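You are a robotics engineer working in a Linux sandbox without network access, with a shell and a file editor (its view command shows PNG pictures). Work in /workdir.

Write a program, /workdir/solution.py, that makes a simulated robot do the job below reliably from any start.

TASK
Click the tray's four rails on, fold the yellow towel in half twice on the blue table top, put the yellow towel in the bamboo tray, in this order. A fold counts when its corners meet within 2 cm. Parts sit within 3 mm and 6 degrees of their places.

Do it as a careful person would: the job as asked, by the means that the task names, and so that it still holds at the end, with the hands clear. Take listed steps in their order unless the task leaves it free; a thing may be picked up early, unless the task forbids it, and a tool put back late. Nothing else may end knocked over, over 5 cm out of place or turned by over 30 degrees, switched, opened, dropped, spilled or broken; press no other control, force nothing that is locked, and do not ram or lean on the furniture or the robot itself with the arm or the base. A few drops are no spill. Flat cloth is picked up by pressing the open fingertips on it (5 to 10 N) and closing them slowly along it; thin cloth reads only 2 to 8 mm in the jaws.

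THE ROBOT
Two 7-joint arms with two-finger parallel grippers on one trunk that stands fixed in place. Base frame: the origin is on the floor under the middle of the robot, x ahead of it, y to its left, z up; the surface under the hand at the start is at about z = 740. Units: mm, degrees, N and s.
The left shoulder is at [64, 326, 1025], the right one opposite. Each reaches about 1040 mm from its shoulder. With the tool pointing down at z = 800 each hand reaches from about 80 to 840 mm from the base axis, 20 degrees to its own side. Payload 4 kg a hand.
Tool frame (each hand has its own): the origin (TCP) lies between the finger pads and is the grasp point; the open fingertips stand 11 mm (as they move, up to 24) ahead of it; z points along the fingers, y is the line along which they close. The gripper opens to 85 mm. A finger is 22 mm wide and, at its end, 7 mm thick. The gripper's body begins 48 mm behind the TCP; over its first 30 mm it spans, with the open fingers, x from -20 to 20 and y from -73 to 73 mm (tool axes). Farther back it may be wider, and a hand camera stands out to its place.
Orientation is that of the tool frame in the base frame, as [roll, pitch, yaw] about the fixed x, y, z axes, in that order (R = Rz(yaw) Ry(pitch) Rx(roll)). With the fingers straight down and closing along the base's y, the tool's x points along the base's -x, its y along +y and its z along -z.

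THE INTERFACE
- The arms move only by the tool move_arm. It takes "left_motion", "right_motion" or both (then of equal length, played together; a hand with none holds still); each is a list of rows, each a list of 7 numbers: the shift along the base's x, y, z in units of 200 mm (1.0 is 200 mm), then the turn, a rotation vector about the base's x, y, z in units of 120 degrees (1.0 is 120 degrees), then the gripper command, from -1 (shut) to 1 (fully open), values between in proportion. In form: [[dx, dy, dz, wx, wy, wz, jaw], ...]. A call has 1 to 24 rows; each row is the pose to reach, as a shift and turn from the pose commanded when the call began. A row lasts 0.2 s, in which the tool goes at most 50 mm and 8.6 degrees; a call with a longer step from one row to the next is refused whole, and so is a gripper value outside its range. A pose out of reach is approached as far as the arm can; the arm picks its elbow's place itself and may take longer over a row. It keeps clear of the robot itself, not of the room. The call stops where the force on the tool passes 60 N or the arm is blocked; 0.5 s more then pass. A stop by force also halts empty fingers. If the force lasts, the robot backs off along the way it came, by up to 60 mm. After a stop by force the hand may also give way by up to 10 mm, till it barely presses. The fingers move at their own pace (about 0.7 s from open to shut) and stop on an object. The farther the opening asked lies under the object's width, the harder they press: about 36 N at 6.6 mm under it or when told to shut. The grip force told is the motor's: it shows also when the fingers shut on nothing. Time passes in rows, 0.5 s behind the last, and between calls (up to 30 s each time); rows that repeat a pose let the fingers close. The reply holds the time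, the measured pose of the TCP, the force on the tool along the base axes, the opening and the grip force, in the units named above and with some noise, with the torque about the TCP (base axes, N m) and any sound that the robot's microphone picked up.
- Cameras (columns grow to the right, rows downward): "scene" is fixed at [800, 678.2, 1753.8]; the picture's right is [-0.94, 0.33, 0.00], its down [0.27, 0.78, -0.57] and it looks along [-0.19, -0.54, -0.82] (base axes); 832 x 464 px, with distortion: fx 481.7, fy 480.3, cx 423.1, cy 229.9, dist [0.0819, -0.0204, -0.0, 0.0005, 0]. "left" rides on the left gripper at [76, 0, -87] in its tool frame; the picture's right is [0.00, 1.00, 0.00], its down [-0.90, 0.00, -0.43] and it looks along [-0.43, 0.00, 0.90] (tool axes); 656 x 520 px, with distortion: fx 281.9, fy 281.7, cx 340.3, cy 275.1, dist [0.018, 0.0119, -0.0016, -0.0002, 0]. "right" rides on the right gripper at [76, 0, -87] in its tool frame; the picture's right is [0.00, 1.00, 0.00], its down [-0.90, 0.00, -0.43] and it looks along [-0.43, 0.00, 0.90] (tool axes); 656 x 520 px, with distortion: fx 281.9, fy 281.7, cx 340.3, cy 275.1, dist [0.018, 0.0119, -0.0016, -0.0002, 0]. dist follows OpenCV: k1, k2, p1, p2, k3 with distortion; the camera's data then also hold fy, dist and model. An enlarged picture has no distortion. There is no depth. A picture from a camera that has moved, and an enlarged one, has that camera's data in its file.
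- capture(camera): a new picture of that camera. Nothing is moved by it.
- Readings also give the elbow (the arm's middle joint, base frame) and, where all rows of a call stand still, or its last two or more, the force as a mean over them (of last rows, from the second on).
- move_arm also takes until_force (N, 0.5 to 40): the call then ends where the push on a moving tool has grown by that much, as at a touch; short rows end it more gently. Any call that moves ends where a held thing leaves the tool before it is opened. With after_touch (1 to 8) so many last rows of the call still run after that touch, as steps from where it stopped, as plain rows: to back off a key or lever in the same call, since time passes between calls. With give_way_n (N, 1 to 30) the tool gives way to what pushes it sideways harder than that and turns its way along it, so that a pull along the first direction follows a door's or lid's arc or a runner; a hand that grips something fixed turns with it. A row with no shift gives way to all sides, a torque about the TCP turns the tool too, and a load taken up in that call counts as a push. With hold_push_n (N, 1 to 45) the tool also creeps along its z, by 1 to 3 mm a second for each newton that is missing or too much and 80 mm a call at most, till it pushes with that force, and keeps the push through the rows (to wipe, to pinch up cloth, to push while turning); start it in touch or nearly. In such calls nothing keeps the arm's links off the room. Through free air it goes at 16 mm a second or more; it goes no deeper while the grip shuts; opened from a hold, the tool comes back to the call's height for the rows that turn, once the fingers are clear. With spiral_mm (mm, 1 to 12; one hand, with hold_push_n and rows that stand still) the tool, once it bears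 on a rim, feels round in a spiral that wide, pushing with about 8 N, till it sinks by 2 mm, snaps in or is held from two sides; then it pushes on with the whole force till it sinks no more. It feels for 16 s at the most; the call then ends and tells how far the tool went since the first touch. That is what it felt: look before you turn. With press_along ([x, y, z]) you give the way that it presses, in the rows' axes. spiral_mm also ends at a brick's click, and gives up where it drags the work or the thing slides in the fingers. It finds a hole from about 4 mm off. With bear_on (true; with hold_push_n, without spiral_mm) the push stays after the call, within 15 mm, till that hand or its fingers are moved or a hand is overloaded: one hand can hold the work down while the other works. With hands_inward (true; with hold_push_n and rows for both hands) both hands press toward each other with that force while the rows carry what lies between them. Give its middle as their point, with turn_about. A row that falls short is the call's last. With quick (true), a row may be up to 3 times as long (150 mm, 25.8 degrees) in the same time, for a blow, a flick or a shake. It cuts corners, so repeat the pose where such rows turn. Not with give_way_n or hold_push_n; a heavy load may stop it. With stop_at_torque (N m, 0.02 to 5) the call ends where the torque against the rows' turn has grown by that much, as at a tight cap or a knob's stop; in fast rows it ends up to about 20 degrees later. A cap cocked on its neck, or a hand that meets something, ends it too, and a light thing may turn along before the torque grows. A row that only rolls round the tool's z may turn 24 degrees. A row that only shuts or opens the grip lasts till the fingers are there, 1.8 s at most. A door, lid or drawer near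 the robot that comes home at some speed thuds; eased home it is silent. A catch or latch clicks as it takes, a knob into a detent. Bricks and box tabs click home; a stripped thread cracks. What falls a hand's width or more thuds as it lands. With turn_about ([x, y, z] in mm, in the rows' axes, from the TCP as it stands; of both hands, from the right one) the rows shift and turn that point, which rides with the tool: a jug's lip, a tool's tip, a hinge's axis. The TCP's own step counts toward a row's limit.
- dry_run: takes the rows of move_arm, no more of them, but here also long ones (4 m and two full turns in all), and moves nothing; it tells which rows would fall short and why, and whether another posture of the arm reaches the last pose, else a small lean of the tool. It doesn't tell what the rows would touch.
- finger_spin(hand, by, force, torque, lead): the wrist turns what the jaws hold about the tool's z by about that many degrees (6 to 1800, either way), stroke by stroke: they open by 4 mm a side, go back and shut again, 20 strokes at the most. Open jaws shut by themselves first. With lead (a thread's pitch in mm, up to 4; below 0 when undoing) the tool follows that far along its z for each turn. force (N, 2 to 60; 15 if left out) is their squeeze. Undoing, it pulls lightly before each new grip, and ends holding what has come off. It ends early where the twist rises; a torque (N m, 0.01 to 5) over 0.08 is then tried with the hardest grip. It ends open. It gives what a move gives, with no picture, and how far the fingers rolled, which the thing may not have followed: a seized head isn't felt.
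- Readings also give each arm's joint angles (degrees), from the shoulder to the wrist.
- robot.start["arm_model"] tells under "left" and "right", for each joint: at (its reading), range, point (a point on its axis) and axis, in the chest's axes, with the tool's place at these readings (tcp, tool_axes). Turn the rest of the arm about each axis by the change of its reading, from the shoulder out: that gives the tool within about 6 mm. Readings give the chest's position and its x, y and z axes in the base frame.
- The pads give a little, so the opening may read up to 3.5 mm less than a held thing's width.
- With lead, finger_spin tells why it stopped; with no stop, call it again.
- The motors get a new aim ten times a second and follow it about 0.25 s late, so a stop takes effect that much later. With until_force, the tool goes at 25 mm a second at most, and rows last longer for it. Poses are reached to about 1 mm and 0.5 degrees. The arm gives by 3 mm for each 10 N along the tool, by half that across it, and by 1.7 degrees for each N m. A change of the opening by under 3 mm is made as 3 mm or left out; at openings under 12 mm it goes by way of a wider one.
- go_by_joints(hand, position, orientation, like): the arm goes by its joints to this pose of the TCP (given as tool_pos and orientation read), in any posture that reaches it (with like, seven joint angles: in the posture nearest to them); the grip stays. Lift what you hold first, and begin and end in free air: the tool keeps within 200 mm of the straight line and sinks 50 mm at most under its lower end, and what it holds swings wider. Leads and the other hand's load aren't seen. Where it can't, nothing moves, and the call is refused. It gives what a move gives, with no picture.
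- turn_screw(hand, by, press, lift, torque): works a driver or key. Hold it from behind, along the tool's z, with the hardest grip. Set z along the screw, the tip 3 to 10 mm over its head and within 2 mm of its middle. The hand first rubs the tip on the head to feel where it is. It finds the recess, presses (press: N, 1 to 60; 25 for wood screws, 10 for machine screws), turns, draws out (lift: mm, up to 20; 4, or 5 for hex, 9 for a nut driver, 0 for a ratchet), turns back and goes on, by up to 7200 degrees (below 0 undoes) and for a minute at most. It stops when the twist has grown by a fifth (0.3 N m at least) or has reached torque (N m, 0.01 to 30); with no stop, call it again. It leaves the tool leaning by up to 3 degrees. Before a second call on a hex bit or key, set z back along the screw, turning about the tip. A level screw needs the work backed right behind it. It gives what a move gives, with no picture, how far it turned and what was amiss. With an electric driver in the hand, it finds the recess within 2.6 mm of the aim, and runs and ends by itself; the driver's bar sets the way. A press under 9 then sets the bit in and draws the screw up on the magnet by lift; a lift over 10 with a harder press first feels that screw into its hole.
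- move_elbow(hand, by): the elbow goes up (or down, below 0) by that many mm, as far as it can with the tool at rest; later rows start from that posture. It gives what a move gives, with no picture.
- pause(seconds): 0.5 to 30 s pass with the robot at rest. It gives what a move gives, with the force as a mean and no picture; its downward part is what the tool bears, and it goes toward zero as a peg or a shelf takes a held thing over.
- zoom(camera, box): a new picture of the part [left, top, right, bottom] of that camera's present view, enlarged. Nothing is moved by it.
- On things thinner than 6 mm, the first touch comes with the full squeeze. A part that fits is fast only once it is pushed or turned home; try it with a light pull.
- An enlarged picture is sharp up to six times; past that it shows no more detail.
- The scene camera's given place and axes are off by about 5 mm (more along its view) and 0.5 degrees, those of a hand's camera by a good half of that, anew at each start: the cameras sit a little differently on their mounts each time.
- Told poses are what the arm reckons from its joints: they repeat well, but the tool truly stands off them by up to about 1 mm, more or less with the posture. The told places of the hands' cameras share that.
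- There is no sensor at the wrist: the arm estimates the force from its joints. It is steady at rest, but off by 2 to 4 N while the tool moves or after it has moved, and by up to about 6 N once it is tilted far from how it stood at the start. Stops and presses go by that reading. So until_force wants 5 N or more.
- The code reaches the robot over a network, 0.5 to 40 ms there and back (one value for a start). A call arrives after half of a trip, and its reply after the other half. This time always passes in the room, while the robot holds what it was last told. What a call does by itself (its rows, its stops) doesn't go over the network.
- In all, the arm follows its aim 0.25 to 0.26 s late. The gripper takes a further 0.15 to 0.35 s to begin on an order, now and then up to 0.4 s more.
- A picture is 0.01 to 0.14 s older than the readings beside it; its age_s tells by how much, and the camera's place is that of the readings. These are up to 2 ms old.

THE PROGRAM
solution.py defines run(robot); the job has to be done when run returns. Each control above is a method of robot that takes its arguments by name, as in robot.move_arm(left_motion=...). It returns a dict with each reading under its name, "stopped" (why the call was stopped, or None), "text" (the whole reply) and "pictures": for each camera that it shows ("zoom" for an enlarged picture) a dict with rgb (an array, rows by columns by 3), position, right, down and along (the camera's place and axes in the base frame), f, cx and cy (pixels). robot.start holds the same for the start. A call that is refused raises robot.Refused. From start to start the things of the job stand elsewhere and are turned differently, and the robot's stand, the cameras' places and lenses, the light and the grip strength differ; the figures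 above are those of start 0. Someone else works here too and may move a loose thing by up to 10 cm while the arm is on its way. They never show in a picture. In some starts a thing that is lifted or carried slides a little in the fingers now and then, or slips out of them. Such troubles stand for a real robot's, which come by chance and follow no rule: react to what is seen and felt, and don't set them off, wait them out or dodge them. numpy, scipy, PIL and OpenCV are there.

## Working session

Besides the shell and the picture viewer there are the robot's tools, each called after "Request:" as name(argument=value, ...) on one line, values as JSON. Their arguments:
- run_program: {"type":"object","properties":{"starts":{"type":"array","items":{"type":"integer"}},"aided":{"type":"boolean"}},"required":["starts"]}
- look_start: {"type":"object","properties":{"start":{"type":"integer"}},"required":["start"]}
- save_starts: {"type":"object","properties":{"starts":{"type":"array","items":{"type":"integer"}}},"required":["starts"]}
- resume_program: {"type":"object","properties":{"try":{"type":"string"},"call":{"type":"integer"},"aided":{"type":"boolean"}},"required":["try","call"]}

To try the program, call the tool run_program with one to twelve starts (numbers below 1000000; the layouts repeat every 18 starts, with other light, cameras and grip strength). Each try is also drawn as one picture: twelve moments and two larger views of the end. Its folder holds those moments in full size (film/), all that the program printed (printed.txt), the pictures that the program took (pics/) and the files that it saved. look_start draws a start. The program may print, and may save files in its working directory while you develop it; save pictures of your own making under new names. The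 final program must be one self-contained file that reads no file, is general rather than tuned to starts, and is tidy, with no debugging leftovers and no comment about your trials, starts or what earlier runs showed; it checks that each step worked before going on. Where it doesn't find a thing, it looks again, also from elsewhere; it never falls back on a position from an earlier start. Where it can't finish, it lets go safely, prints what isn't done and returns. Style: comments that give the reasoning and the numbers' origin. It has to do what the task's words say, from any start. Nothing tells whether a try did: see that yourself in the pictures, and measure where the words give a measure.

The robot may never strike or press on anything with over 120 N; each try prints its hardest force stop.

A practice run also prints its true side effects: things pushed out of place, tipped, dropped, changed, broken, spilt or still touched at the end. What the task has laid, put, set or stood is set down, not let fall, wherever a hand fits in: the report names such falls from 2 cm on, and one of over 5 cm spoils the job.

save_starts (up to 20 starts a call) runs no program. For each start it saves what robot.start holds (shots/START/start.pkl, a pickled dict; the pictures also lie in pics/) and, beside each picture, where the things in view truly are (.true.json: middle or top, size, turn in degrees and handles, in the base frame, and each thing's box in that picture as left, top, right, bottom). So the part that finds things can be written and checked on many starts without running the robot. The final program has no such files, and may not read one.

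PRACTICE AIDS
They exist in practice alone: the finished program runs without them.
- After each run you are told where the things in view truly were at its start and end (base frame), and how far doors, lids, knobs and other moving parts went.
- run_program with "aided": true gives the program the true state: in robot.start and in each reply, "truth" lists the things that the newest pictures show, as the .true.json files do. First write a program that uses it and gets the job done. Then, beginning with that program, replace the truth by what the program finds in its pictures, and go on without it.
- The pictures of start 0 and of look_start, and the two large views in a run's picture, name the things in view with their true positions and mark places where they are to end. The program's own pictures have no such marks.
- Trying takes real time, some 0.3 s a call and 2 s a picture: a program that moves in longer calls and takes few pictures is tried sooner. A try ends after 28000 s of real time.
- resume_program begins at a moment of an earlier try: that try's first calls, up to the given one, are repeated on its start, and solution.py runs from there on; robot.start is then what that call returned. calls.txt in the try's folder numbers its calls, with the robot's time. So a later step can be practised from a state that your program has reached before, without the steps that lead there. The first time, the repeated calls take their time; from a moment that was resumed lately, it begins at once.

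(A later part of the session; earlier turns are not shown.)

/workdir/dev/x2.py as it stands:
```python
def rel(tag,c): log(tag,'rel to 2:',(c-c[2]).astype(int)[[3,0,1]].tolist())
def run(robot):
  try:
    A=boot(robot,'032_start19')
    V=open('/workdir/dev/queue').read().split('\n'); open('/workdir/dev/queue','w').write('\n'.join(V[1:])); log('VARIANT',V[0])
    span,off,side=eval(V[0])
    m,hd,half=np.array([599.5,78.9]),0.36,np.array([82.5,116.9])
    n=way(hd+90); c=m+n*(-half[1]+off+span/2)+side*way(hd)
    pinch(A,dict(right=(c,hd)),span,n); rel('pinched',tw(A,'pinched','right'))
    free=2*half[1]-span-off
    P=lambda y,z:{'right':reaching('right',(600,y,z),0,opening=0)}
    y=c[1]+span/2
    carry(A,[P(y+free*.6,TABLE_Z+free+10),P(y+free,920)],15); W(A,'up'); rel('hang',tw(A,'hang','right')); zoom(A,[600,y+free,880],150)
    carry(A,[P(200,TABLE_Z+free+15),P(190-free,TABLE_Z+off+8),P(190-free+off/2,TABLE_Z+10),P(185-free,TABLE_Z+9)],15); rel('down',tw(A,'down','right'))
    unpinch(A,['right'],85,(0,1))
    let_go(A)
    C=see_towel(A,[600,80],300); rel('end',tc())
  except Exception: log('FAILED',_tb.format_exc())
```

```bash
cd /workdir; cat dev/towel.py; cat dev/towelwork.py; cat dev/m3.py dev/var.py; cat dev/s.sh dev/sum.sh
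```

```text
# ---------------------------------------------------------------- seeing the towel

TOWEL = np.array([450.0, 313.0])    # length and width, measured flat
CELL = 2.0


class Shape(namedtuple("Shape", "corners faults")):
    """A quadrilateral. Side k runs from corner k to the next; its fault is how far the outline strays from it."""

    def side(self, k):
        return self.corners[k % 4], self.corners[(k + 1) % 4]

    def side_middle(self, k):
        return np.mean(self.side(k), axis=0)

    @property
    def size(self):
        """From side 2 to side 0, and from side 3 to side 1."""
        return np.array([dist(self.side_middle(k), self.side_middle(k + 2)) for k in (0, 1)])

    @property
    def lengths(self):
        return np.array([dist(*self.side(k)) for k in range(4)])

    @property
    def skew(self):
        """The difference of the diagonals."""
        return abs(dist(*self.corners[::2]) - dist(*self.corners[1::2]))


def tray_box(tray):
    return np.array([at(tray[:2] + u * way(tray[2]) * TRAY_HALF[0] + v * across(way(tray[2])) * TRAY_HALF[1], z)
                     for u in (-1, 1) for v in (-1, 1) for z in (TABLE_Z, RAIL_TOP)])


def fourfold(image):
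    """Edge directions as complex numbers that are alike for edges at right angles."""
    g = ndimage.gaussian_filter(image, 0.8, order=(1, 0)) + 1j * ndimage.gaussian_filter(image, 0.8, order=(0, 1))
    return g ** 4 / (np.abs(g) ** 2 + 1e-9)


class Cloth:
    """The towel from above, on a map of the top whose rows run along x and whose columns run along y."""

    def __init__(self, bench, view, z=TABLE_Z + 2):
        level = grid(bench.table, 0, TABLE_HALF + 60, z, CELL)
        self.view, self.xy = view, level[..., :2]
        red, self.yellow, seen = view.sample(level, view.red), view.sample(level, view.yellow), view.shows(level)
        dyed = view.sample(level, view.dyed) > 0.5
        # On the blue, all that is reddish is towel. Before wood or the floor only its dye tells it.
        on_blue = seen & (bench.inside(level) > 5) & (view.sample(level, view.region(tray_box(bench.tray))) == 0)
        mask = ndimage.binary_closing(ndimage.binary_opening(dyed, disc(1)), disc(5)) | (on_blue & (red > 0.2))
        labels, count = ndimage.label(ndimage.binary_opening(mask, disc(1)))
        self.mask = ndimage.binary_fill_holes(labels == 1 + np.bincount(labels[dyed], minlength=count + 2)[1:].argmax())
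        self.area = self.mask.sum() * CELL ** 2 / TOWEL.prod()      # as a share of the flat towel's
        if self.area < 0.05:
            raise Mishap("the towel is not in the picture")
        self.middle = self.xy[self.mask].mean(0)
        self.whole = seen[ndimage.binary_dilation(self.mask, disc(2))].all()
        self.weave = fourfold(self.yellow) * ndimage.binary_erosion(self.mask, disc(2))
        contour = max(cv2.findContours(self.mask.astype(np.uint8), cv2.RETR_EXTERNAL, cv2.CHAIN_APPROX_NONE)[0], key=len)
        cells = tuple(contour[:, 0, ::-1].T)
        self.outline = self.xy[cells]
        # The share of a disc round a point of the outline that is cloth: a quarter at a corner, half on a hem.
        share = cv2.filter2D(self.mask.astype(np.float32), -1, disc(20) / disc(20).sum())[cells]
        share += np.linspace(0, 1e-4, len(share))       # no ties
        self.pointed = ramp(-share, -0.40, -0.27) * (share == ndimage.minimum_filter1d(share, 41, mode="wrap"))

    def inner(self, k):
        """A point well on the cloth behind point k of the outline."""
        return self.xy[self.mask & (np.linalg.norm(self.xy - self.outline[k], axis=2) < 42)].mean(0)

    def has_moved(self, view):
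        """Whether that picture shows blue top well within the outline, or dye well outside it."""
        level = np.dstack([self.xy, np.full(self.mask.shape, TABLE_Z + 2)])
        depth = CELL * (ndimage.distance_transform_edt(self.mask) - ndimage.distance_transform_edt(~self.mask))
        blue, dyed = view.sample(level, view.blue) > 0.9, view.sample(level, view.dyed) > 0.9
        # What stands up from the top seems to lie farther out, the more so the lower the camera is.
        margin = 10 if self.shape(0).faults.max() < 8 and self.area > 0.4 else 70
        return (blue & (depth > margin / 3 + 3)).sum() + (dyed & (depth < -margin)).sum() > 150

    def shape(self, toward):
        """The four straight sides that the outline keeps to most. Side 0 faces along the plaid, about
        toward that heading; the others follow to the left. Cloth shears, so each side may be askew."""
        heading = toward + wrap(np.degrees(np.angle(self.weave.sum())) / 4 - toward, 90)
        lines = []
        for k in range(4):
            normals = way(heading + 90 * k + np.arange(-12.0, 12.1))
            out = self.outline @ normals
            levels = out.max(0) - np.arange(0.0, 36.0)[:, None]
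            votes = (np.abs(out[:, None] - levels) < 2.5).sum(0)
            i, j = np.unravel_index(votes.argmax(), votes.shape)
            on = self.outline[np.abs(out[:, j] - levels[i, j]) < 4]
            normal = np.linalg.eigh(np.cov(on.T) + 100 * np.eye(2) - 100 * np.outer(normals[:, j], normals[:, j]))[1][:, 0]
            normal *= np.sign(normal @ normals[:, j])
            lines.append([*normal, on.mean(0) @ normal + CELL / 2])
        lines = np.array(lines)
        corners = np.array([np.linalg.solve(lines[[k - 1, k], :2], lines[[k - 1, k], 2]) for k in range(4)])
        gaps = [np.linalg.norm(np.linspace(a, b, 60)[:, None] - self.outline, axis=2).min(1).max()
                for a, b in zip(corners, np.roll(corners, -1, 0))]
        return Shape(corners, np.maximum(gaps, (self.outline @ lines[:, :2].T - lines[:, 2]).max(0)))


# ---------------------------------------------------------------- handling cloth

def tray_gap(bench, xy):
    """How far xy lies from the tray's outline."""
    local = (np.asarray(xy) - bench.tray[:2]) @ np.array([way(bench.tray[2]), across(way(bench.tray[2]))]).T
    return np.linalg.norm(np.maximum(np.abs(local) - TRAY_HALF, 0), axis=-1)


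def near_x(bench):
    """How near to the robot cloth may lie."""
    return max(bench.table[0] - TABLE_HALF[0] + 25, 390.0)


def free_y(bench, width, wanted):
    """The y nearest to wanted at which cloth of that width lies clear of the tray and of the top's left edge."""
    return min(max(wanted, tray_box(bench.tray)[:, 1].max() + width / 2 + 30),
               bench.table[1] + TABLE_HALF[1] - width / 2 - 40)


def see_towel(bench, distance=420.0):
    """The whole towel in one picture of the right hand's camera, which is the calibrated one."""
    xy = bench.table - [50, 0] if bench.towel is None else bench.towel
    for shift in (None, (-60, 120), (-60, -200), (80, 0), (-120, 260)):
        if shift:
            xy, distance = bench.table + shift, 540.0
        for _ in range(3):
            view = bench.look_at("right", xy, distance)
            update_tray(bench, view)
            try:
                cloth = Cloth(bench, view)
            except Mishap:
                break
            bench.towel = cloth.middle
            if cloth.whole and dist(cloth.middle, xy) < 100:
                return cloth
            xy, distance = cloth.middle, min(distance + 70 * (not cloth.whole), 560.0)
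    raise Stuck("the towel was not found")


def hover(bench, poses, height=110.0):
    """Bring the hands named over these poses, with the other one out of the way."""
    bench.go_empty(30, **{h: changed(poses[h], shift=height * UP) if h in poses else aside(h) for h in HANDS})


def carry(bench, stations, step=18.0):
    """Take the held cloth through these poses of the hands, and make sure that it is still held."""
    bench.move(**{h: [s[h] for s in stations] for h in stations[0]}, step=step)
    if min(bench.width(h) for h in stations[0]) < 0.7:
        raise Mishap("the cloth slipped from the fingers")


def let_go(bench):
    """Open the hands and draw them back. One that is blocked by the other gets a second turn."""
    for hand in 2 * HANDS:
        try:
            if bench.q[hand][6] < 30:
                bench.grip(hand, 50)
            q = bench.q[hand]
            if q[2] < CARRY_Z:
                bench.move(**{hand: reaching(hand, tip_of(q) + [0, 15 * SIDE[hand], CARRY_Z + 40 - q[2]], q[3], q[4:6], q[6])})
        except Mishap:
            pass


# ---------------------------------------------------------------- spreading the towel

CORNERS = np.array([(1, -1), (1, 1), (-1, 1), (-1, -1)])      # by the signs of x and y


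def plan_slide(bench, tracks):
    """For one or two tracks of equal length: the poses of the hands that can follow them, or None."""
    if len(tracks) == 2:        # the left hand rather takes what lies left, or farther out
        tracks = sorted(tracks, key=lambda t: -np.mean(t, axis=0) @ way(55))
        choices = [dict(zip(HANDS, order)) for order in (tracks, tracks[::-1])]
    else:
        choices = [{h: tracks[0]} for h in sorted(HANDS, key=lambda h: dist(SHOULDER[h][:2], np.mean(tracks[0], axis=0)))]
    for choice in choices:
        line = choice["left"][0] - choice["right"][0] if len(choice) == 2 else np.array([0.0, 200.0])
        # Side by side the hands need 150 mm; for less they lean apart.
        lean = max(0.0, 150 - np.linalg.norm(line)) / 4 * unit(line)
        plan = {h: [reaching(h, at(xy, TABLE_Z + 8), heading_near(h, track[0], angle(line) - 90, 180), -SIDE[h] * lean, 0)
                    for xy in track] for h, track in choice.items()}
        over = {h: changed(plan[h][0], shift=(0, 0, 110)) if h in plan else aside(h) for h in HANDS}
        if bench.can_do([over] + [{**over, **{h: plan[h][i] for h in plan}} for i in range(len(tracks[0]))]):
            return plan
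    return None


def slide(bench, cloth, plan):
    """Press shut fingertips on the cloth with 7 N and slide them along, after a last look that it still
    lies as it did. A pinch near a corner would curl it for good; a fingertip just slips once it is taut."""
    hover(bench, {h: plan[h][0] for h in plan})
    if cloth.has_moved(bench.look(max(plan))):
        raise Mishap("the towel has been moved")
    bench.move(**{h: plan[h][0] for h in plan})
    bench.move(**{h: bench.q[h] for h in plan}, rest=6, hold_push_n=7, press_along=DOWN)
    bench.move(**{h: [changed(q, shift=(bench.q[h][2] - plan[h][0][2]) * UP) for q in plan[h][1:]] for h in plan},
               step=12, hold_push_n=7, press_along=DOWN)
    bench.move(**{h: changed(plan[h][-1], shift=80 * UP) for h in plan})
    bench.part()
    bench.move(**{h: changed(bench.q[h], opening=85) for h in plan})


def handle(bench, cloth, corner):
    """Where to press on the cloth to draw out that corner (signs of x and y), and how surely it is one."""
    out = (cloth.outline - cloth.middle) * corner
    merit = out.sum(1) / 280 + cloth.pointed
    merit[(out.min(1) < 0) | (tray_gap(bench, cloth.outline) < 40) | (bench.inside(cloth.outline) < 10)] = -1
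    k = merit.argmax()
    return cloth.outline[k] + 16 * unit(cloth.inner(k) - cloth.outline[k]), max(cloth.pointed[k], 0.3) * (merit[k] > 0)


def draw_out(bench, cloth, size, drawn):
    """Slide the two corners that gain most by it to where the flat towel has them. drawn counts, for each
    corner, how much it has been drawn lately: one that did not follow must not be tried for ever."""
    half = size / 2
    centre = np.array([near_x(bench) + half[0], free_y(bench, size[1], 50)])
    starts, sure = map(np.array, zip(*(handle(bench, cloth, corner) for corner in CORNERS)))
    goals = centre + CORNERS * (half - 12)
    strokes = []
    for picks in ([0, 1], [1, 2], [2, 3], [3, 0], [0, 2], [1, 3], [0], [1], [2], [3]):
        if sure[picks].min() == 0 or (len(picks) == 2 and dist(*starts[picks]) < 70):
            continue
        # Cloth can't be pushed. So the hands part first, and then go on only along the line between them.
        shift = np.zeros(2)
        for k in picks:
            shift = np.where((starts[k] - goals[k] - shift) * CORNERS[k] > 0, starts[k] - goals[k], shift)
        ends = goals[picks] + shift * (CORNERS[picks].sum(0) != 0)
        gain = sure[picks] ** 2 / (1 + drawn[picks]) @ np.minimum(np.linalg.norm(ends - starts[picks], axis=1) + 5, 120)
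        # A pull along a diagonal shears the weave.
        gain *= 0.6 if picks in ([0, 2], [1, 3]) else 1
        strokes.append((gain, picks, [[starts[k], goals[k] + shift, end] for k, end in zip(picks, ends)]))
    for _, picks, tracks in sorted(strokes, key=lambda stroke: -stroke[0]):
        plan = plan_slide(bench, tracks)
        if plan:
            drawn /= 2
            drawn[picks] += 1
            slide(bench, cloth, plan)
            bench.towel = (centre + cloth.middle) / 2
            return
    raise Mishap("no corner of the towel can be reached")


def unroll(bench, cloth, shape, k):
    """Slide that side of the cloth inward: a flap folded under it clings to the table and rolls out."""
    a, b = shape.side(k)
    inward, along = unit(shape.side_middle(k + 2) - shape.side_middle(k)), unit(b - a)
    # The flaps that are left at this stage are up to 50 mm deep, and take twice that to roll out.
    for spots in ((-110, 110), (0,)):
        plan = plan_slide(bench, [[(a + b) / 2 + s * along + depth * inward for depth in (70, 190)] for s in spots])
        if plan:
            return slide(bench, cloth, plan)


def spread(bench):
    """Work the towel until it lies open and within reach. Ripples do no harm, for it is hung up next; flaps do."""
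    drawn, unrolled, before = np.zeros(4), np.zeros(4), 0.0
    for stroke in range(24):
        try:
            cloth = see_towel(bench)
            shape = cloth.shape(0)
            size = TOWEL if shape.size[0] > 380 else TOWEL[::-1]
            short = np.tile(size[::-1], 2) - shape.lengths
            # The cloth bends over about 25 mm, so no flap is smaller; a stubborn towel is allowed more by and by.
            allowed = 13 + max(stroke - 12, 0)
            tucked = shape.faults.max() > allowed or short.max() > allowed + 3
            placed = shape.corners[:, 0].min() < near_x(bench) + 30 and in_reach("right", pose(at(shape.corners[2], 830), 0))
            if not tucked and shape.skew < 25 and placed:
                return cloth, shape
            if tucked and 0.8 < cloth.area < before + 0.08:
                k = np.argmax(shape.faults + np.maximum(np.roll(short, 1), np.roll(short, -1)) / 2 - 15 * unrolled)
                unrolled[k] += 1
                drawn[:], before = 0, 0.0
                unroll(bench, cloth, shape, k)
            else:
                before = cloth.area
                draw_out(bench, cloth, size, drawn)
        except Mishap as mishap:
            print("Trying again, because", mishap)
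            let_go(bench)
    raise Stuck("the towel would not lie flat")
def layout(robot):
    L=_pickle.load(open('/workdir/dev/layouts.pkl','rb')); t=[t for t in robot.start['truth'] if 'bamboo' in t['name'] and 'centre' in t]
    return min(L,key=lambda k:dist(L[k][1],t[0]['centre'][:2])+abs(wrap(L[k][2]-t[0]['yaw'],180))/3) if t else 0
def run(robot):
    global PICS; PICS=1
    A = Bench(robot)
    try:
        k=layout(robot); v=VARIANTS[k%len(VARIANTS)]; P.update(COMMON); P.update(v)
        survey(A)
        click_rails_on(A)
        log('RAILS DONE',k,v); keep(A)
        towel_stage(A)
    except Exception as e:
        log('FAILED',_tb.format_exc()[-500:])
COMMON=dict(trials=[(128,.96),(110,.98),(110,.88),(140,.8)])
VARIANTS=[dict(),dict(zl1=-25.,zend=8.,wopen=50.,push=18.),dict(zl1=0.,zend=20.,wopen=50.)]
#!/bin/sh
# s.sh RUN FROM [starts]: the log of each start from the line that matches FROM
cd /workdir; R=$1; P=$2; shift; shift
for d in $(if [ $# = 0 ]; then ls -d runs/${R}_*; else for s in "$@"; do echo runs/${R}_start$s; done; fi); do echo "== $d"; sed -n "/$P/,\$p" $d/log.txt | grep -v "reset\|press_down\|< carry\|drag_tray\|^$" | cut -c1-170; done
#!/bin/sh
# sum.sh RUN: the towel stage in short
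cd /workdir; for d in runs/$1_*; do echo "== $d $(sed -n '/RAILS DONE/,/SPREAD/p' $d/log.txt | grep -o 'see [01]\.[0-9]*\|side [0-9]\|Trying again.*' | sed 's/see //; s/Trying again, because/!/' | cut -c1-40 | tr '\n' ' ')"; grep -A12 "FAILED" $d/log.txt | tail -2; sed -n '/SPREAD/,$p' $d/log.txt | grep "see\|FOLD\|SPREAD\|STOWED\|PRINT\|STOP" | sed 's/^\[[0-9]* [0-9]*s\] //; s/\[\[.*\]\]//; s/\. / /g; s/\.[0-9]\([] ]\)/\1/g' | tr '\n' '|' | sed 's/  */ /g'; echo; done
```

```bash
cd /workdir; ls runs | tail -8; cat runs/065_start71/log.txt | cut -c1-330; tail -12 runs/065_start71/joints.txt
```

```text
063_start78
063_start79
063_start80
063_start81
063_start82
063_start83
064_start71
065_start71
[3 312s] see 1.01 [[387,308,741],[391,-143,741],[702,-145,741],[700,308,741]] (451 311 453 313 552 547) 0.97 747
[15 326s] see 1.00 [[398,296,741],[392,-150,741],[700,-165,741],[711,287,741]] (446 308 452 313 551 541) 0.98 747
[27 338s] see 1.01 [[385,283,741],[393,-168,741],[705,-165,741],[698,286,741]] (451 312 451 313 551 547) 1.00 747
[27 338s] SPREAD [451.2 313.4 453.1 316.2] [3.2 2.8 7.  7. ] 2.66
[35 347s]   pinched [[388,247,2],[393,-162,1],[704,-161,1],[700,244,3]] (409 311 405 312 516 509) w 2.90 6.00 tips [[684,244,0],[408,244,1]] top 18
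[35 347s]    corners ([700.4 285.2] [386.5 281.7])
[38 354s]   carried [[385,-33,442],[396,-19,19],[366,290,22],[383,277,444]] (423 310 423 310 530 518) w 2.90 2.90 tips [[385,262,442],[386,-12,442]] top 459
[44 363s]    corners ([427.6 295.4] [427.4 -13.4])
[48 368s] TRIAL (0.88 0.85) crease (17.0 1.00)
[49 368s]   at C [[515,-14,56],[428,-22,2],[427,286,1],[515,289,56]] (103 308 104 303 317 327) w 2.90 2.90 tips [[515,275,54],[516,7,55]] top 71
[54 375s]    corners ([422.8 295.1] [436.9 -14.3])
[58 380s] TRIAL (1.00 0.86) crease (-1.00 -16.0)
[59 380s]   at C [[524,-15,57],[437,-23,2],[421,287,1],[509,290,57]] (103 310 104 305 324 326) w 2.90 2.90 tips [[510,276,55],[525,6,56]] top 72
[64 386s]    corners ([421.9 295.3] [436.5 -15. ])
[68 391s] TRIAL (0.99 0.72) crease (2.00 -13.0)
[69 391s]   at C [[524,-16,56],[437,-23,2],[421,287,1],[509,289,57]] (103 310 104 305 325 325) w 2.90 2.90 tips [[510,275,55],[524,5,54]] top 72
[74 398s]    corners ([422.2 295.4] [436.6 -14.9])
[78 404s] TRIAL (1.00 0.72) crease (1.00 -16.0)
[79 404s]   at C [[524,-15,57],[437,-23,2],[421,287,1],[509,290,58]] (103 310 105 305 324 326) w 2.90 2.90 tips [[510,275,56],[525,5,56]] top 73
[82 407s]   open [[460,-12,4],[437,-24,2],[421,286,1],[437,293,2]] (26 310 17 306 301 317) w 43.6 43.9 tips [[441,274,15],[455,5,15]] top 34
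[86 410s]   off [[460,-12,4],[437,-24,2],[421,286,1],[437,293,2]] (26 310 17 306 301 317) w 43.6 43.9 tips [[439,276,95],[454,5,94]] top 34
[91 413s] see 0.51 [[460,-12,744],[437,-24,742],[421,286,741],[437,293,742]] (26 310 17 306 301 317) 0.50 774
[91 413s] FOLD1 [325.1 227.3 327.4 210. ] [ 4.9 13.8 13.8  5.5] 3.11
[98 424s]   pinched [[467,-16,4],[449,-30,2],[426,283,1],[442,289,2]] (23 314 17 306 302 319) w 3.60 85.2 tips [[619,20,1],[401,-399,256]] top 33
[98 424s]    corners ([645.1 -17.7])
[102 434s]    guess [434.3 -27. ] seen [465.1 -29.9]
[103 434s]   under [[486,-14,5],[468,-31,2],[430,279,1],[446,285,2]] (25 312 17 302 298 317) w 3.20 69.9 tips [[609,23,63],[521,-12,31]] top 92
[107 441s]   scooped [[468,-21,21],[455,-31,22],[429,273,1],[445,280,2]] (16 306 17 302 297 312) w 3.20 3.20 tips [[609,23,63],[482,0,7]] top 90
[109 444s]   STOP stopped in row 17 (left hand): the arm was blocked None
[109 449s] MISHAP py", line 1667, in carry     _carry(b,st,step)     ~~~~~~^^^^^^^^^^^   File "solution.py", line 1171, in carry     bench.move(**{h: [s[h] for s in stations] for h in stations[0]}, step=step)     ~~~~~~~~~~^^^^^^^^^^^^^^^^^^^^^^^^^^^^^^^^^^^^^^^^^^^^^^^^^^^^^^^^^^^^^^^^^   File "solution.py", line 315, in move  
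[109 449s] FAILED Traceback (most recent call last):
  File "solution.py", line 1702, in run
    towel_stage(A)
    ~~~~~~~~~~~^^^
  File "solution.py", line 1693, in towel_stage
    try: st1(A,S); st2(A); st3(A); return
                   ~~~^^^
  File "solution.py", line 1680, in st2
    second_fold(A,S)
    ~~~~~~~~~~~^^^^^
  File "solution.py", line 1520, in second_fold
    corners = hang_up(bench, holds, corners, heading, inward, middle - 90 * ahead, turn, TOWEL[1] + 30)
  File "solution.py", line 1418, in hang_up
    carry(bench, stations, 20)
    ~~~~~^^^^^^^^^^^^^^^^^^^^^
  File "solution.py", line 1667, in carry
    _carry(b,st,step)
    ~~~~~~^^^^^^^^^^^
  File "solution.py", line 1171, in carry
    bench.move(**{h: [s[h] for s in stations] for h in stations[0]}, step=step)
    ~~~~~~~~~~^^^^^^^^^^^^^^^^^^^^^^^^^^^^^^^^^^^^^^^^^^^^^^^^^^^^^^^^^^^^^^^^^
  File "solution.py", line 315, in move
    raise Mishap(reply["stopped"].split(";")[0])
<run_path>.Mishap: stopped in row 17 (left hand): the arm was blocked

93 move_arm 417 [611, -6, 835] [34, 58, 5, 52, -2, 72, -33] [358, 136, 1249] [401, -400, 1020] [10, 7, 26, 104, -4, 69, 17] [117, -326, 1442]
95 move_arm 419 [618, -5, 766] [34, 63, 4, 53, -2, 65, -32] [377, 127, 1213] [401, -400, 1020] [10, 8, 26, 104, -4, 69, 17] [117, -326, 1442]
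96 move_arm 421 [618, -6, 760] [34, 64, 4, 53, -2, 64, -32] [378, 126, 1211] [401, -400, 1020] [10, 8, 26, 104, -4, 69, 17] [117, -326, 1442]
97 move_arm 424 [619, 19, 765] [32, 61, 4, 58, -2, 62, -30] [377, 141, 1227] [401, -400, 1020] [10, 8, 26, 104, -4, 69, 17] [117, -326, 1442]
99 move_arm 426 [609, 22, 827] [32, 56, 4, 58, -2, 68, -31] [358, 151, 1261] [401, -400, 1020] [10, 8, 26, 104, -4, 69, 17] [117, -326, 1442]
100 move_arm 430 [609, 22, 827] [32, 56, 4, 58, -2, 68, -31] [358, 151, 1261] [469, -198, 971] [-3, 22, 3, 104, -39, 65, 132] [220, -345, 1414]
101 move_arm 434 [609, 22, 827] [32, 56, 4, 58, -2, 68, -31] [358, 151, 1261] [522, -33, 784] [-33, 89, -72, 99, 37, 28, 156] [406, -569, 1040]
104 move_arm 436 [609, 22, 827] [32, 56, 4, 58, -2, 68, -31] [358, 151, 1261] [519, 13, 785] [-27, 87, -70, 98, 38, 22, 152] [429, -531, 1050]
105 move_arm 438 [609, 22, 827] [32, 56, 4, 58, -2, 68, -31] [358, 151, 1261] [482, -2, 779] [-30, 86, -67, 106, 40, 17, 151] [419, -548, 1059]
106 move_arm 441 [609, 22, 827] [32, 56, 4, 58, -2, 68, -31] [358, 151, 1261] [483, -20, 760] [-33, 89, -67, 105, 41, 19, 153] [410, -564, 1036]
108 move_arm 444 [604, 20, 813] [31, 56, 3, 60, -3, 65, -30] [362, 156, 1260] [490, -10, 775] [-24, 75, -53, 106, -21, 15, 78] [425, -505, 1140]
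109 move_arm 449 [589, 17, 795] [28, 56, 0, 63, -6, 63, -27] [371, 168, 1258] [504, -2, 789] [-12, 62, -33, 106, -71, 27, -9] [419, -414, 1227]
```

View /workdir/pics/m.png

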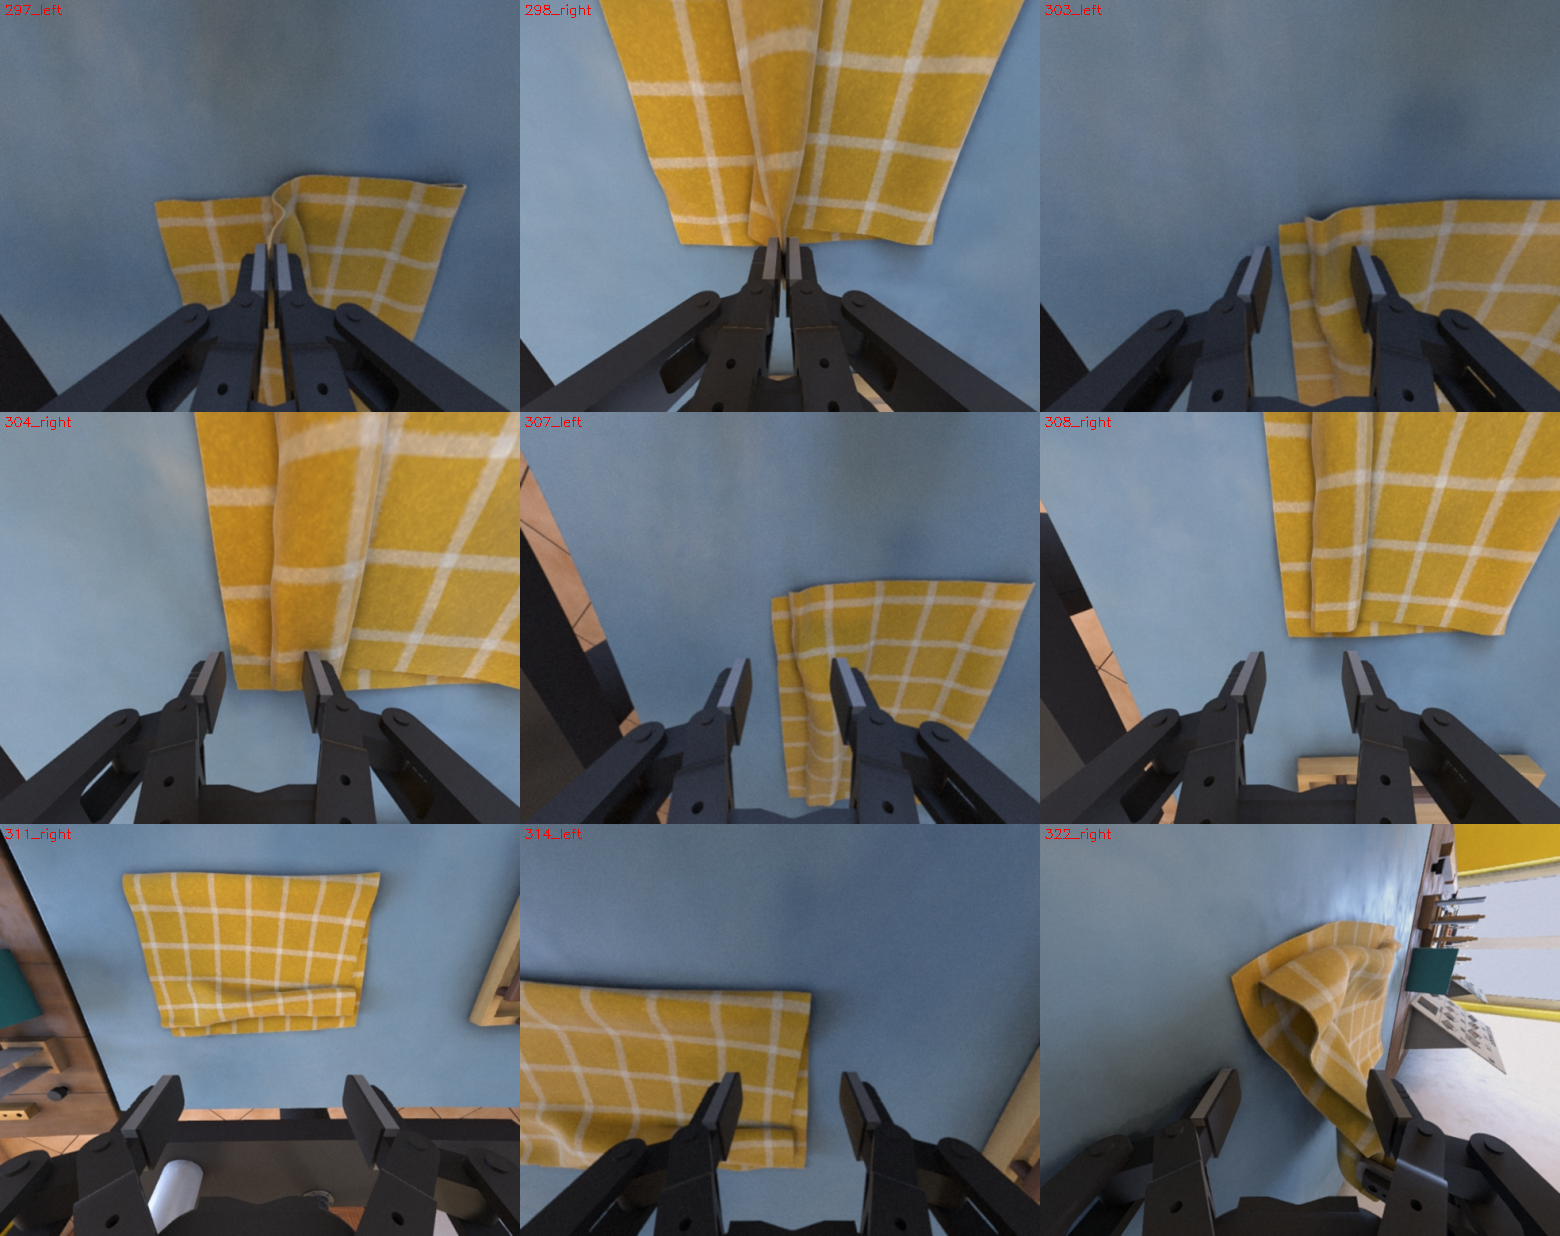

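```bash
cd /workdir; ls -la --time-style=+%H:%M dev/old; ls runs | sed 's/_start.*//' | uniq -c | awk '{printf "%s(%s) ",$2,$1}'; echo; grep -n "^def \|\"\"\"" dev/old/*.py | cut -c1-190 | head -120
```

```text
total 224
drwxr-xr-x 2 agent agent  4096 15:22 .
drwxr-xr-x 3 agent agent  4096 15:14 ..
-rw-r--r-- 1 agent agent  1799 04:15 base0.py
-rw-r--r-- 1 agent agent  1287 06:18 dbg.py
-rw-r--r-- 1 agent agent  1009 04:15 e1.py
-rw-r--r-- 1 agent agent  1081 05:08 e10.py
-rw-r--r-- 1 agent agent  1612 05:13 e11.py
-rw-r--r-- 1 agent agent   258 05:23 e12.py
-rw-r--r-- 1 agent agent   605 05:30 e13.py
-rw-r--r-- 1 agent agent  1071 05:36 e14.py
-rw-r--r-- 1 agent agent   838 05:42 e15.py
-rw-r--r-- 1 agent agent   872 05:47 e16.py
-rw-r--r-- 1 agent agent  1179 06:00 e17.py
-rw-r--r-- 1 agent agent   642 06:07 e18.py
-rw-r--r-- 1 agent agent  1022 06:11 e19.py
-rw-r--r-- 1 agent agent  1352 04:18 e2.py
-rw-r--r-- 1 agent agent   785 04:22 e3.py
-rw-r--r-- 1 agent agent  1449 04:24 e4.py
-rw-r--r-- 1 agent agent  2784 04:30 e5.py
-rw-r--r-- 1 agent agent  2258 04:43 e6.py
-rw-r--r-- 1 agent agent   928 04:48 e7.py
-rw-r--r-- 1 agent agent  1893 04:55 e8.py
-rw-r--r-- 1 agent agent   844 05:01 e9.py
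-rw-r--r-- 1 agent agent  7304 06:18 ex.py
-rw-r--r-- 1 agent agent 15616 15:22 foldwork_scoop2.py
-rw-r--r-- 1 agent agent 12016 06:18 lib.py
-rw-r--r-- 1 agent agent 16551 13:12 lib_057.py
-rw-r--r-- 1 agent agent  6741 10:38 towel2.py
-rw-r--r-- 1 agent agent  6818 08:54 towelwork1.py
-rw-r--r-- 1 agent agent 10974 10:38 towelwork2.py
-rw-r--r-- 1 agent agent 12681 13:12 towelwork_crease.py
-rw-r--r-- 1 agent agent 22250 15:14 towelwork_tent.py
-rw-r--r-- 1 agent agent  5006 06:18 tray.py
002(1) 003(1) 004(1) 005(2) 006(1) 007(1) 008(1) 009(1) 010(1) 011(1) 012(1) 013(1) 014(1) 015(1) 016(1) 017(1) 018(1) 019(1) 020(1) 021(1) 022(1) 023(6) 024(12) 025(10) 026(1) 027(1) 028(10) 029(12) 030(1) 031(1) 032(1) 033(1) 034(1) 035(1) 036(1) 037(1) 038(1) 039(1) 040(1) 041(1) 042(1) 043(1) 044(12) 045(1) 046(1) 047(1) 048(1) 049(1) 050(1) 051(12) 052(1) 053(1) 054(1) 055(1) 056(1) 057(1) 058(1) 059(1) 060(1) 061(1) 062(1) 063(12) 064(1) 065(1) 
dev/old/base0.py:5:def rz(a): return Rot.from_euler('z', a, degrees=True).as_matrix()
dev/old/base0.py:6:def ry(a): return Rot.from_euler('y', a, degrees=True).as_matrix()
dev/old/base0.py:7:def rx(a): return Rot.from_euler('x', a, degrees=True).as_matrix()
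dev/old/dbg.py:6:def log(*a):
dev/old/dbg.py:9:def truth(r, name):
dev/old/dbg.py:11:def tw(robot, tag='', cam='scene'):
dev/old/dbg.py:18:def brief(A,h,tag=''):
dev/old/dbg.py:23:def _m(self,*a,**k):
dev/old/dbg.py:31:def joints(A): log('    joints',np.round(A.reply['left_joint angles']),np.round(A.reply['right_joint angles']))
dev/old/e1.py:1:def run(robot):
dev/old/e10.py:1:def run(robot):
dev/old/e11.py:1:def run(robot):
dev/old/e12.py:1:def run(robot):
dev/old/e13.py:1:def run(robot):
dev/old/e14.py:1:def run(robot):
dev/old/e15.py:1:def run(robot):
dev/old/e16.py:1:def run(robot):
dev/old/e17.py:1:def run(robot):
dev/old/e18.py:1:def run(robot):
dev/old/e19.py:1:def run(robot):
dev/old/e2.py:1:def tw(r):
dev/old/e2.py:4:def run(robot):
dev/old/e3.py:1:def run(robot):
dev/old/e4.py:1:def run(robot):
dev/old/e5.py:1:def brief(A,h):
dev/old/e5.py:4:def run(robot):
dev/old/e6.py:1:def pinch(A,h,xy,hd,span=30,top=790,push=7,n=10):
dev/old/e6.py:8:def top(A,robot,h,xy,z=1050):
dev/old/e6.py:10:def run(robot):
dev/old/e7.py:1:def run(robot):
dev/old/e8.py:1:def run(robot):
dev/old/e9.py:1:def run(robot):
dev/old/ex.py:1:def pinch(A,h,xy,hd,span=50,top=775,push=7,n=10,strict=True):
dev/old/ex.py:8:def top(A,robot,h,xy,z=1050):
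dev/old/ex.py:10:def both(A,mid,dirn,gap,z,hl,hr,lean=15,**k):
dev/old/ex.py:13:def path(A,steps,**k):
dev/old/ex.py:15:def zoom_at(robot,view,point,mm=120,cam='scene'):
dev/old/ex.py:18:def pinch2(A,G,H,span=50,top=765,push=7,n=10):
dev/old/ex.py:26:def unpinch(A,h,span=50,push=5,n=10):
dev/old/ex.py:30:def taut(A,N=5):
dev/old/ex.py:34:def unpinch2(A,span=50,push=5,n=10):
dev/old/ex.py:39:def pair(mid,dirn,gap,z,flip,opening=0):
dev/old/ex.py:42:def grab(A,L,R,n,flip,push=7):
dev/old/ex.py:50:def iron(A,hands,out,push=6,span=64):
dev/old/ex.py:56:def sfold(A,robot,held,free,D,xh,y,flip):
dev/old/ex.py:74:def gpinch(A,h,inner,out,span,pin=1.0,tilt=0,push=7,n=10,hd=None):
dev/old/ex.py:75:    """inner: where the inner finger's pad stands; out: toward the hem. tilt>0 lowers the outer finger."""
dev/old/ex.py:82:def cycle(A,robot,S,h,inner,out,span,tag,**k):
dev/old/ex.py:89:def pair(mid,dirn,gap,z,flip=dict(left=0,right=0),opening=0,lean=(0,0)):
dev/old/ex.py:92:def cgrab(A,L,R,span,push=7):
dev/old/ex.py:99:def cfold(A,robot,S,L,R,span,D,xh,y):
dev/old/foldwork_scoop2.py:14:def find_corner(bench, view, guess, outward):
dev/old/foldwork_scoop2.py:15:    """The corner of the cloth, within 50 mm of guess, that points in that direction."""
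dev/old/foldwork_scoop2.py:28:def find_crease(view, guess, ahead):
dev/old/foldwork_scoop2.py:29:    """How far beyond guess the cloth ends in that direction."""
dev/old/foldwork_scoop2.py:35:def pinch_edge(bench, holds, corners, heading, inward):
dev/old/foldwork_scoop2.py:36:    """One finger pins the cloth, the other stands just off its edge and sweeps that up against the first.
dev/old/foldwork_scoop2.py:37:    The jaws lean a little, so that the outer finger surely reaches the top."""
dev/old/foldwork_scoop2.py:56:def scoop(bench, hand, corner, along, inward, layers):
dev/old/foldwork_scoop2.py:57:    """Go under the edge beside the other hand, which holds it up, run along it and take the corner flat
dev/old/foldwork_scoop2.py:58:    between the pads. A pinch there would curl the corner and shift its layers. Returns where it lay."""
dev/old/foldwork_scoop2.py:81:def take_side(bench, corner, crease, inward, hold, layers):
dev/old/foldwork_scoop2.py:82:    """Take a side of the folded towel: the left hand pinches it near the crease, where the layers can't
dev/old/foldwork_scoop2.py:83:    shift, and lifts it; the right hand scoops the loose corners."""
dev/old/foldwork_scoop2.py:90:def holding(holds, corners, heading, ahead, place, share=1.0):
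dev/old/foldwork_scoop2.py:91:    """The hands in the upright planes that run ahead from these corners. place(hand) tells how far and
dev/old/foldwork_scoop2.py:92:    how high; share is the part of its last lean that a hand has by then."""
dev/old/foldwork_scoop2.py:101:def ends(middle, heading, width):
dev/old/foldwork_scoop2.py:105:def hang_up(bench, holds, corners, heading, inward, goal, turn, height, least=0.35):
dev/old/foldwork_scoop2.py:106:    """Peel the cloth off the top by its held edge, and swing it round until that edge stands so high
dev/old/foldwork_scoop2.py:107:    over the goal with that heading. The hands keep their distance."""
dev/old/foldwork_scoop2.py:120:def release(bench, holds, poses, outward):
dev/old/foldwork_scoop2.py:121:    """Open so that the held edge springs flat, with the finger still that could drag it. A hand that
dev/old/foldwork_scoop2.py:122:    has a finger under the cloth draws it out before it rises."""
dev/old/foldwork_scoop2.py:138:    """Lay the lower part of the hanging cloth ahead from about these corners, and the upper part back
dev/old/foldwork_scoop2.py:139:    on it. Turning an edge over would leave the held part tucked under; this way it keeps its face up."""
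dev/old/foldwork_scoop2.py:153:        """The lower edge meets the top at a flat angle, so that it trails instead of stubbing."""
dev/old/foldwork_scoop2.py:162:        """Each hand goes by its own camera, whose error cancels between taking a corner and laying it."""
dev/old/foldwork_scoop2.py:169:        """The crease rolls back while the upper part is drawn taut, and stays once that lies on the lower."""
dev/old/foldwork_scoop2.py:182:def take_hem(bench, shape):
dev/old/foldwork_scoop2.py:183:    """Leave the hands with the corners of a hem flat between their pads. Both can scoop only from the
dev/old/foldwork_scoop2.py:184:    robot's side, so the hem is first pinched well within its corners and laid down facing the robot."""
dev/old/foldwork_scoop2.py:211:def first_fold(bench, corners):
dev/old/foldwork_scoop2.py:212:    """Fold the towel that is held by these corners, and leave it with both hems toward the robot."""
dev/old/foldwork_scoop2.py:235:def second_fold(bench, shape):
dev/old/foldwork_scoop2.py:236:    """Take the right side, and leave the towel with its corners away from the robot."""
dev/old/foldwork_scoop2.py:254:def stow(bench, shape):
dev/old/foldwork_scoop2.py:255:    """Carry the twice folded towel by its hems into the tray, which stands crosswise, and trail it in."""
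dev/old/lib.py:20:    """A step could not be done; the text says which."""
dev/old/lib.py:23:def unit(v):
dev/old/lib.py:28:def way(deg):
dev/old/lib.py:32:def angle(v):
dev/old/lib.py:36:def wrap(deg, period=360.0):
dev/old/lib.py:40:def across(v):
dev/old/lib.py:44:def at(xy, z):
dev/old/lib.py:48:def dist(a, b):
dev/old/lib.py:54:def pose(point, heading, lean=(0.0, 0.0), opening=85.0):
dev/old/lib.py:55:    """A hand's state as [x, y, z, heading, lean x, lean y, opening].
dev/old/lib.py:59:    lean then tips the fingers toward that level direction by its length in degrees."""
dev/old/lib.py:63:def swing(lean):
dev/old/lib.py:67:def axes(q):
dev/old/lib.py:72:def changed(q, point=None, heading=None, lean=None, opening=None, shift=(0, 0, 0)):
dev/old/lib.py:78:def tip_of(q):
dev/old/lib.py:82:def tip_pose(tip, heading, lean=(0.0, 0.0), opening=85.0):
dev/old/lib.py:83:    """The pose that has the shut fingertips at that point."""
dev/old/lib.py:89:def stretch(hand, q):
dev/old/lib.py:93:def in_reach(hand, q):
dev/old/lib.py:94:    """Whether the arm, elbow up, gets there without straightening or bending the wrist to its stop (117)."""
dev/old/lib.py:105:def reaching(hand, tip, heading, lean=(0.0, 0.0), opening=85.0):
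dev/old/lib.py:106:    """Fingertips at tip, leaning away from the shoulder by as little as the reach demands."""
dev/old/lib.py:114:def viewing(hand, point, heading, distance):
dev/old/lib.py:115:    """The pose that has point in the middle of what the hand's camera sees past the open fingers."""
dev/old/lib.py:124:def outward(hand, point):
dev/old/lib.py:128:def heading_near(hand, point, heading, period=360.0):
dev/old/lib.py:129:    """The same heading, counted from the middle of the wrist's range (camera outward)."""
dev/old/lib.py:143:        """Rows are relative, so each call starts from the pose that was last measured."""
dev/old/lib.py:166:        """Go through one pose or a list of poses for each hand named, in rows of at most
dev/old/lib.py:167:        step mm and turn degrees; other keywords go to move_arm."""
dev/old/lib.py:193:        """Go to q with the shoulder bent forward and the elbow up: all joints are mid-range there."""
dev/old/lib.py:208:    """A picture with its camera: maps between the base frame and pixels."""
```

```bash
cd /workdir; grep -h "TRIAL\|FOLD1\|FOLD2" runs/06[0-4]_*/log.txt | cut -c1-120 | head -90; for f in dev/e1.py dev/e2.py dev/e3.py dev/e4.py dev/x1.py dev/x2.py dev/x3.py dev/x4.py; do echo "## $f"; grep -n "^def " $f; done
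```

```text
[55 382s] FOLD1 [321.6 227.3 321.  225.7] [4.3 7.2 7.2 6. ] 1.73
[89 433s] FOLD2 [229.8 139.9 234.3 184.6] [12.9  4.8  4.8 12.9] 20.4
[67 383s] FOLD1 [325.7 211.7 328.1 190.8] [ 4.7 17.8 17.8  4.2] 4.09
[116 445s] FOLD2 [292.7 205.2 223.9 125.1] [36.  36.  16.9 25. ] 15.3
[282 364s] TRIAL (128 0.96) crease (224.0 210.0) corners ([429.5 294.4] [432.6 -21.7])
[297 386s] TRIAL (110 0.98) crease (227.0 217.0) corners ([426.3 295.9] [421.9 -18.5])
[312 408s] TRIAL (110 0.88) crease (240.0 226.0) corners ([430.5 298.2] [424.9 -17.2])
[327 433s] TRIAL (140 0.80) crease (244.0 230.0) corners ([430.3 296.5] [429.6 -18.7])
[342 455s] TRIAL (128 0.87) crease (229.0 218.0) corners ([428.5 297.8] [424.3 -18. ])
[355 464s] FOLD1 [324.8 229.8 329.2 211.2] [ 5.6 12.7 12.7  3. ] 0.92
[391 510s] TRIAL (128 0.90) crease (161.5 112.5) corners ([585.5 154.5] [502.7 -51.5])
[404 520s] FOLD2 [230.2 161.6 236.1 164.4] [ 8.1  3.8 10.8 10.8] 10.7
[443 606s] TRIAL (128 0.96) crease (282.0 201.0) corners ([448.6 314.5] [430.8   4.5])
[458 628s] TRIAL (110 0.98) crease (282.0 197.0) corners ([449.3 315. ] [438.5   5.6])
[473 653s] TRIAL (110 0.88) crease (282.0 206.0) corners ([448.  316.9] [430.5   7.6])
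[488 676s] TRIAL (140 0.80) crease (282.0 282.0) corners ([444.8 315.6] [429.4   7.3])
[503 699s] TRIAL (128 0.87) crease (282.0 208.0) corners ([448.  315.5] [432.2   6.2])
[517 709s] FOLD1 [325.5 221.4 332.  198.6] [ 4.5 18.3 18.3  4.5] 0.16
[553 752s] TRIAL (128 0.90) crease (169.5 169.5) corners ([603.5 138.5] [506.  -58.7])
[566 764s] FOLD2 [225.4 163.1 233.6 165.2] [ 4.8  4.9 15.  15. ] 5.04
[377 531s] TRIAL (128 0.96) crease (229.0 217.0) corners ([415.6 284.2] [421.2 -27.3])
[392 554s] TRIAL (110 0.98) crease (235.0 227.0) corners ([411.9 286.6] [418.4 -25.4])
[407 579s] TRIAL (110 0.88) crease (247.0 228.0) corners ([417.2 286.4] [422.7 -25.3])
[422 604s] TRIAL (140 0.80) crease (248.0 234.0) corners ([412.6 287.1] [415.3 -24.3])
[437 628s] TRIAL (128 0.87) crease (236.0 229.0) corners ([412.5 287.1] [414.5 -24.9])
[450 637s] FOLD1 [325.9 229.2 315.3 223.5] [4.8 3.8 2.8 4.8] 0.96
[486 683s] TRIAL (128 0.90) crease (167.5 176.5) corners ([600.1 108.3] [496.2 -86.9])
[499 695s] FOLD2 [230.4 158.3 240.1 186.3] [ 7.   4.7 22.3 22.3] 7.66
[267 378s] TRIAL (128 0.96) crease (232.0 205.0) corners ([419.  295.4] [424.  -13.3])
[282 401s] TRIAL (110 0.98) crease (233.0 210.0) corners ([421.9 294.8] [429.2 -13.3])
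[297 424s] TRIAL (110 0.88) crease (244.0 223.0) corners ([422.6 297.6] [424.9 -11.2])
[312 447s] TRIAL (140 0.80) crease (245.0 223.0) corners ([419.4 294.3] [425.9 -14.7])
[327 470s] TRIAL (128 0.87) crease (231.0 219.0) corners ([419.3 294.3] [422.  -14.1])
[340 479s] FOLD1 [325.9 228.1 315.1 217.1] [6.6 6.6 3.8 6. ] 3.41
[376 523s] TRIAL (128 0.90) crease (161.5 160.5) corners ([585.5 144.4] [498.2 -56.8])
[389 535s] FOLD2 [224.8 159.3 235.7 173. ] [ 4.2  2.3 10.1 10.1] 2.19
[268 408s] TRIAL (128 0.96) crease (282.0 214.0) corners ([417.7 295.8] [419.5 -16.6])
[283 430s] TRIAL (110 0.98) crease (282.0 216.0) corners ([421.1 298.1] [419.7 -14.7])
[298 452s] TRIAL (110 0.88) crease (282.0 282.0) corners ([421.8 297.3] [421.9 -15.2])
[313 474s] TRIAL (140 0.80) crease (282.0 282.0) corners ([418.9 297.3] [419.  -14.8])
[328 497s] TRIAL (128 0.87) crease (282.0 282.0) corners ([419.9 297. ] [417.6 -14.7])
[342 507s] FOLD1 [324.2 235.9 325.9 212.8] [ 7.6 12.8 12.8  2.9] 2.88
[378 551s] TRIAL (128 0.90) crease (167.5 113.5) corners ([603.6 134.7] [496.1 -64.7])
[391 563s] FOLD2 [230.6 161.4 233.1 162.8] [4.8 6.3 6.3 5.4] 5.45
[263 375s] TRIAL (128 0.96) crease (214.0 217.0) corners ([438.  253.7] [462.7 -52. ])
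[278 399s] TRIAL (110 0.98) crease (215.0 226.0) corners ([440.1 257.5] [459.7 -50.5])
[293 420s] TRIAL (110 0.88) crease (228.0 228.0) corners ([442.9 258.9] [461.3 -50.4])
[308 442s] TRIAL (140 0.80) crease (232.0 228.0) corners ([436.2 256.4] [459.3 -51.4])
[323 464s] TRIAL (128 0.87) crease (217.0 226.0) corners ([434.2 255.7] [457.6 -51.6])
[336 472s] FOLD1 [327.2 224.2 310.2 215.5] [ 2.7 10.4 10.4  3.6] 19.9
[372 516s] TRIAL (128 0.90) crease (164.5 183.5) corners ([599.2 116.9] [504.9 -66.7])
[385 529s] FOLD2 [231.8 164.8 231.4 164.5] [15.3  7.8  2.6 15.3] 0.16
## dev/e1.py
1:def TC(A):
3:def hands(P,e,z,opening=0.,lean=(0,0)):
6:def go(A,sts,**k): A.move(**{h:[s[h] for s in sts] for h in sts[0]},**k)
7:def hem_pinch(A,L,R,d,span,tail,along=20,push=7,creep=1.,n=5):
14:def report(A,tag,ids,ref,d,hd):
20:def pics(A,on):
23:def flip(A,D=240,span=30,tail=14,zend=8,sweep=70,op=30,pic=0,along=20,**k):
37:def relay(A,span=30,tail=14,y=150,pic=0,along=20,x0=400,**k):
## dev/e2.py
1:def zp(A,h): A.robot.zoom(camera=h,box=[220,205,460,395])
2:def one_pinch(A,h,xy,hd,span,push=7,n=5,end=0,pic=1,lift=55,regrip=0):
## dev/e3.py
1:def TC(A):
3:def zp(A,hs):
5:def go(A,sts,**k): A.move(**{h:[s[h] for s in sts] for h in sts[0]},**k)
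6:def edge_pinch(A,E,d,hd,depth,margin,lean,push,pic=0,n=5):
19:def show(A,tag,c0):
22:def flip(A,E,G,d,hd,depth=45,margin=8,lean=1.5,push=10,pic=1,zend=6,op=24,arc=.85):
33:def outw(hd): return {'left':hd,'right':hd-180}
34:def pair(mid,hd,gap,z,w=0.,lean=(0,0)): return {h:reaching(h,at(mid+SIDE[h]*way(hd)*gap/2,740+z),outw(hd)[h],np.array(lean,float),w) for h in HANDS}
35:def sfold(A,S,x0=440,y=80,depth=40,al=14,margin=14,lean=3,push=12,short=4,zend=7,pic=1):
50:def restow(A,S,depth=48,al=26,margin=12,lean=4,push=12,pic=1,x1=600,y=80):
59:def ahead_of(w): return 24-13*(w/85)**2
60:def scoop_pose(p,z,d,hd,lean,w):
63:def sfold2(A,S,o=(500,0),H=135,depth=42,al=14,lift=55,LE=58,bite=26,pic=1,zend=14):
## dev/e4.py
1:def nudge(A,moves,push=6,hd=0.):
10:def loc(A,tag,o,u):
13:def sfold3(A,S,o=(500,0),H=135,depth=42,al=16,lift=55,LE=58,bite=26,zend=12):
## dev/x1.py
2:def run(robot):
## dev/x2.py
1:def rel(tag,c): log(tag,'rel to 2:',(c-c[2]).astype(int)[[3,0,1]].tolist())
2:def run(robot):
## dev/x3.py
1:def rel(tag,c): log(tag,'rel to 2:',(c-c[2]).astype(int)[[3,0,1]].tolist())
2:def run(robot):
## dev/x4.py
1:def sweep(A,strokes,force=7,step=10):
10:def run(robot):
```

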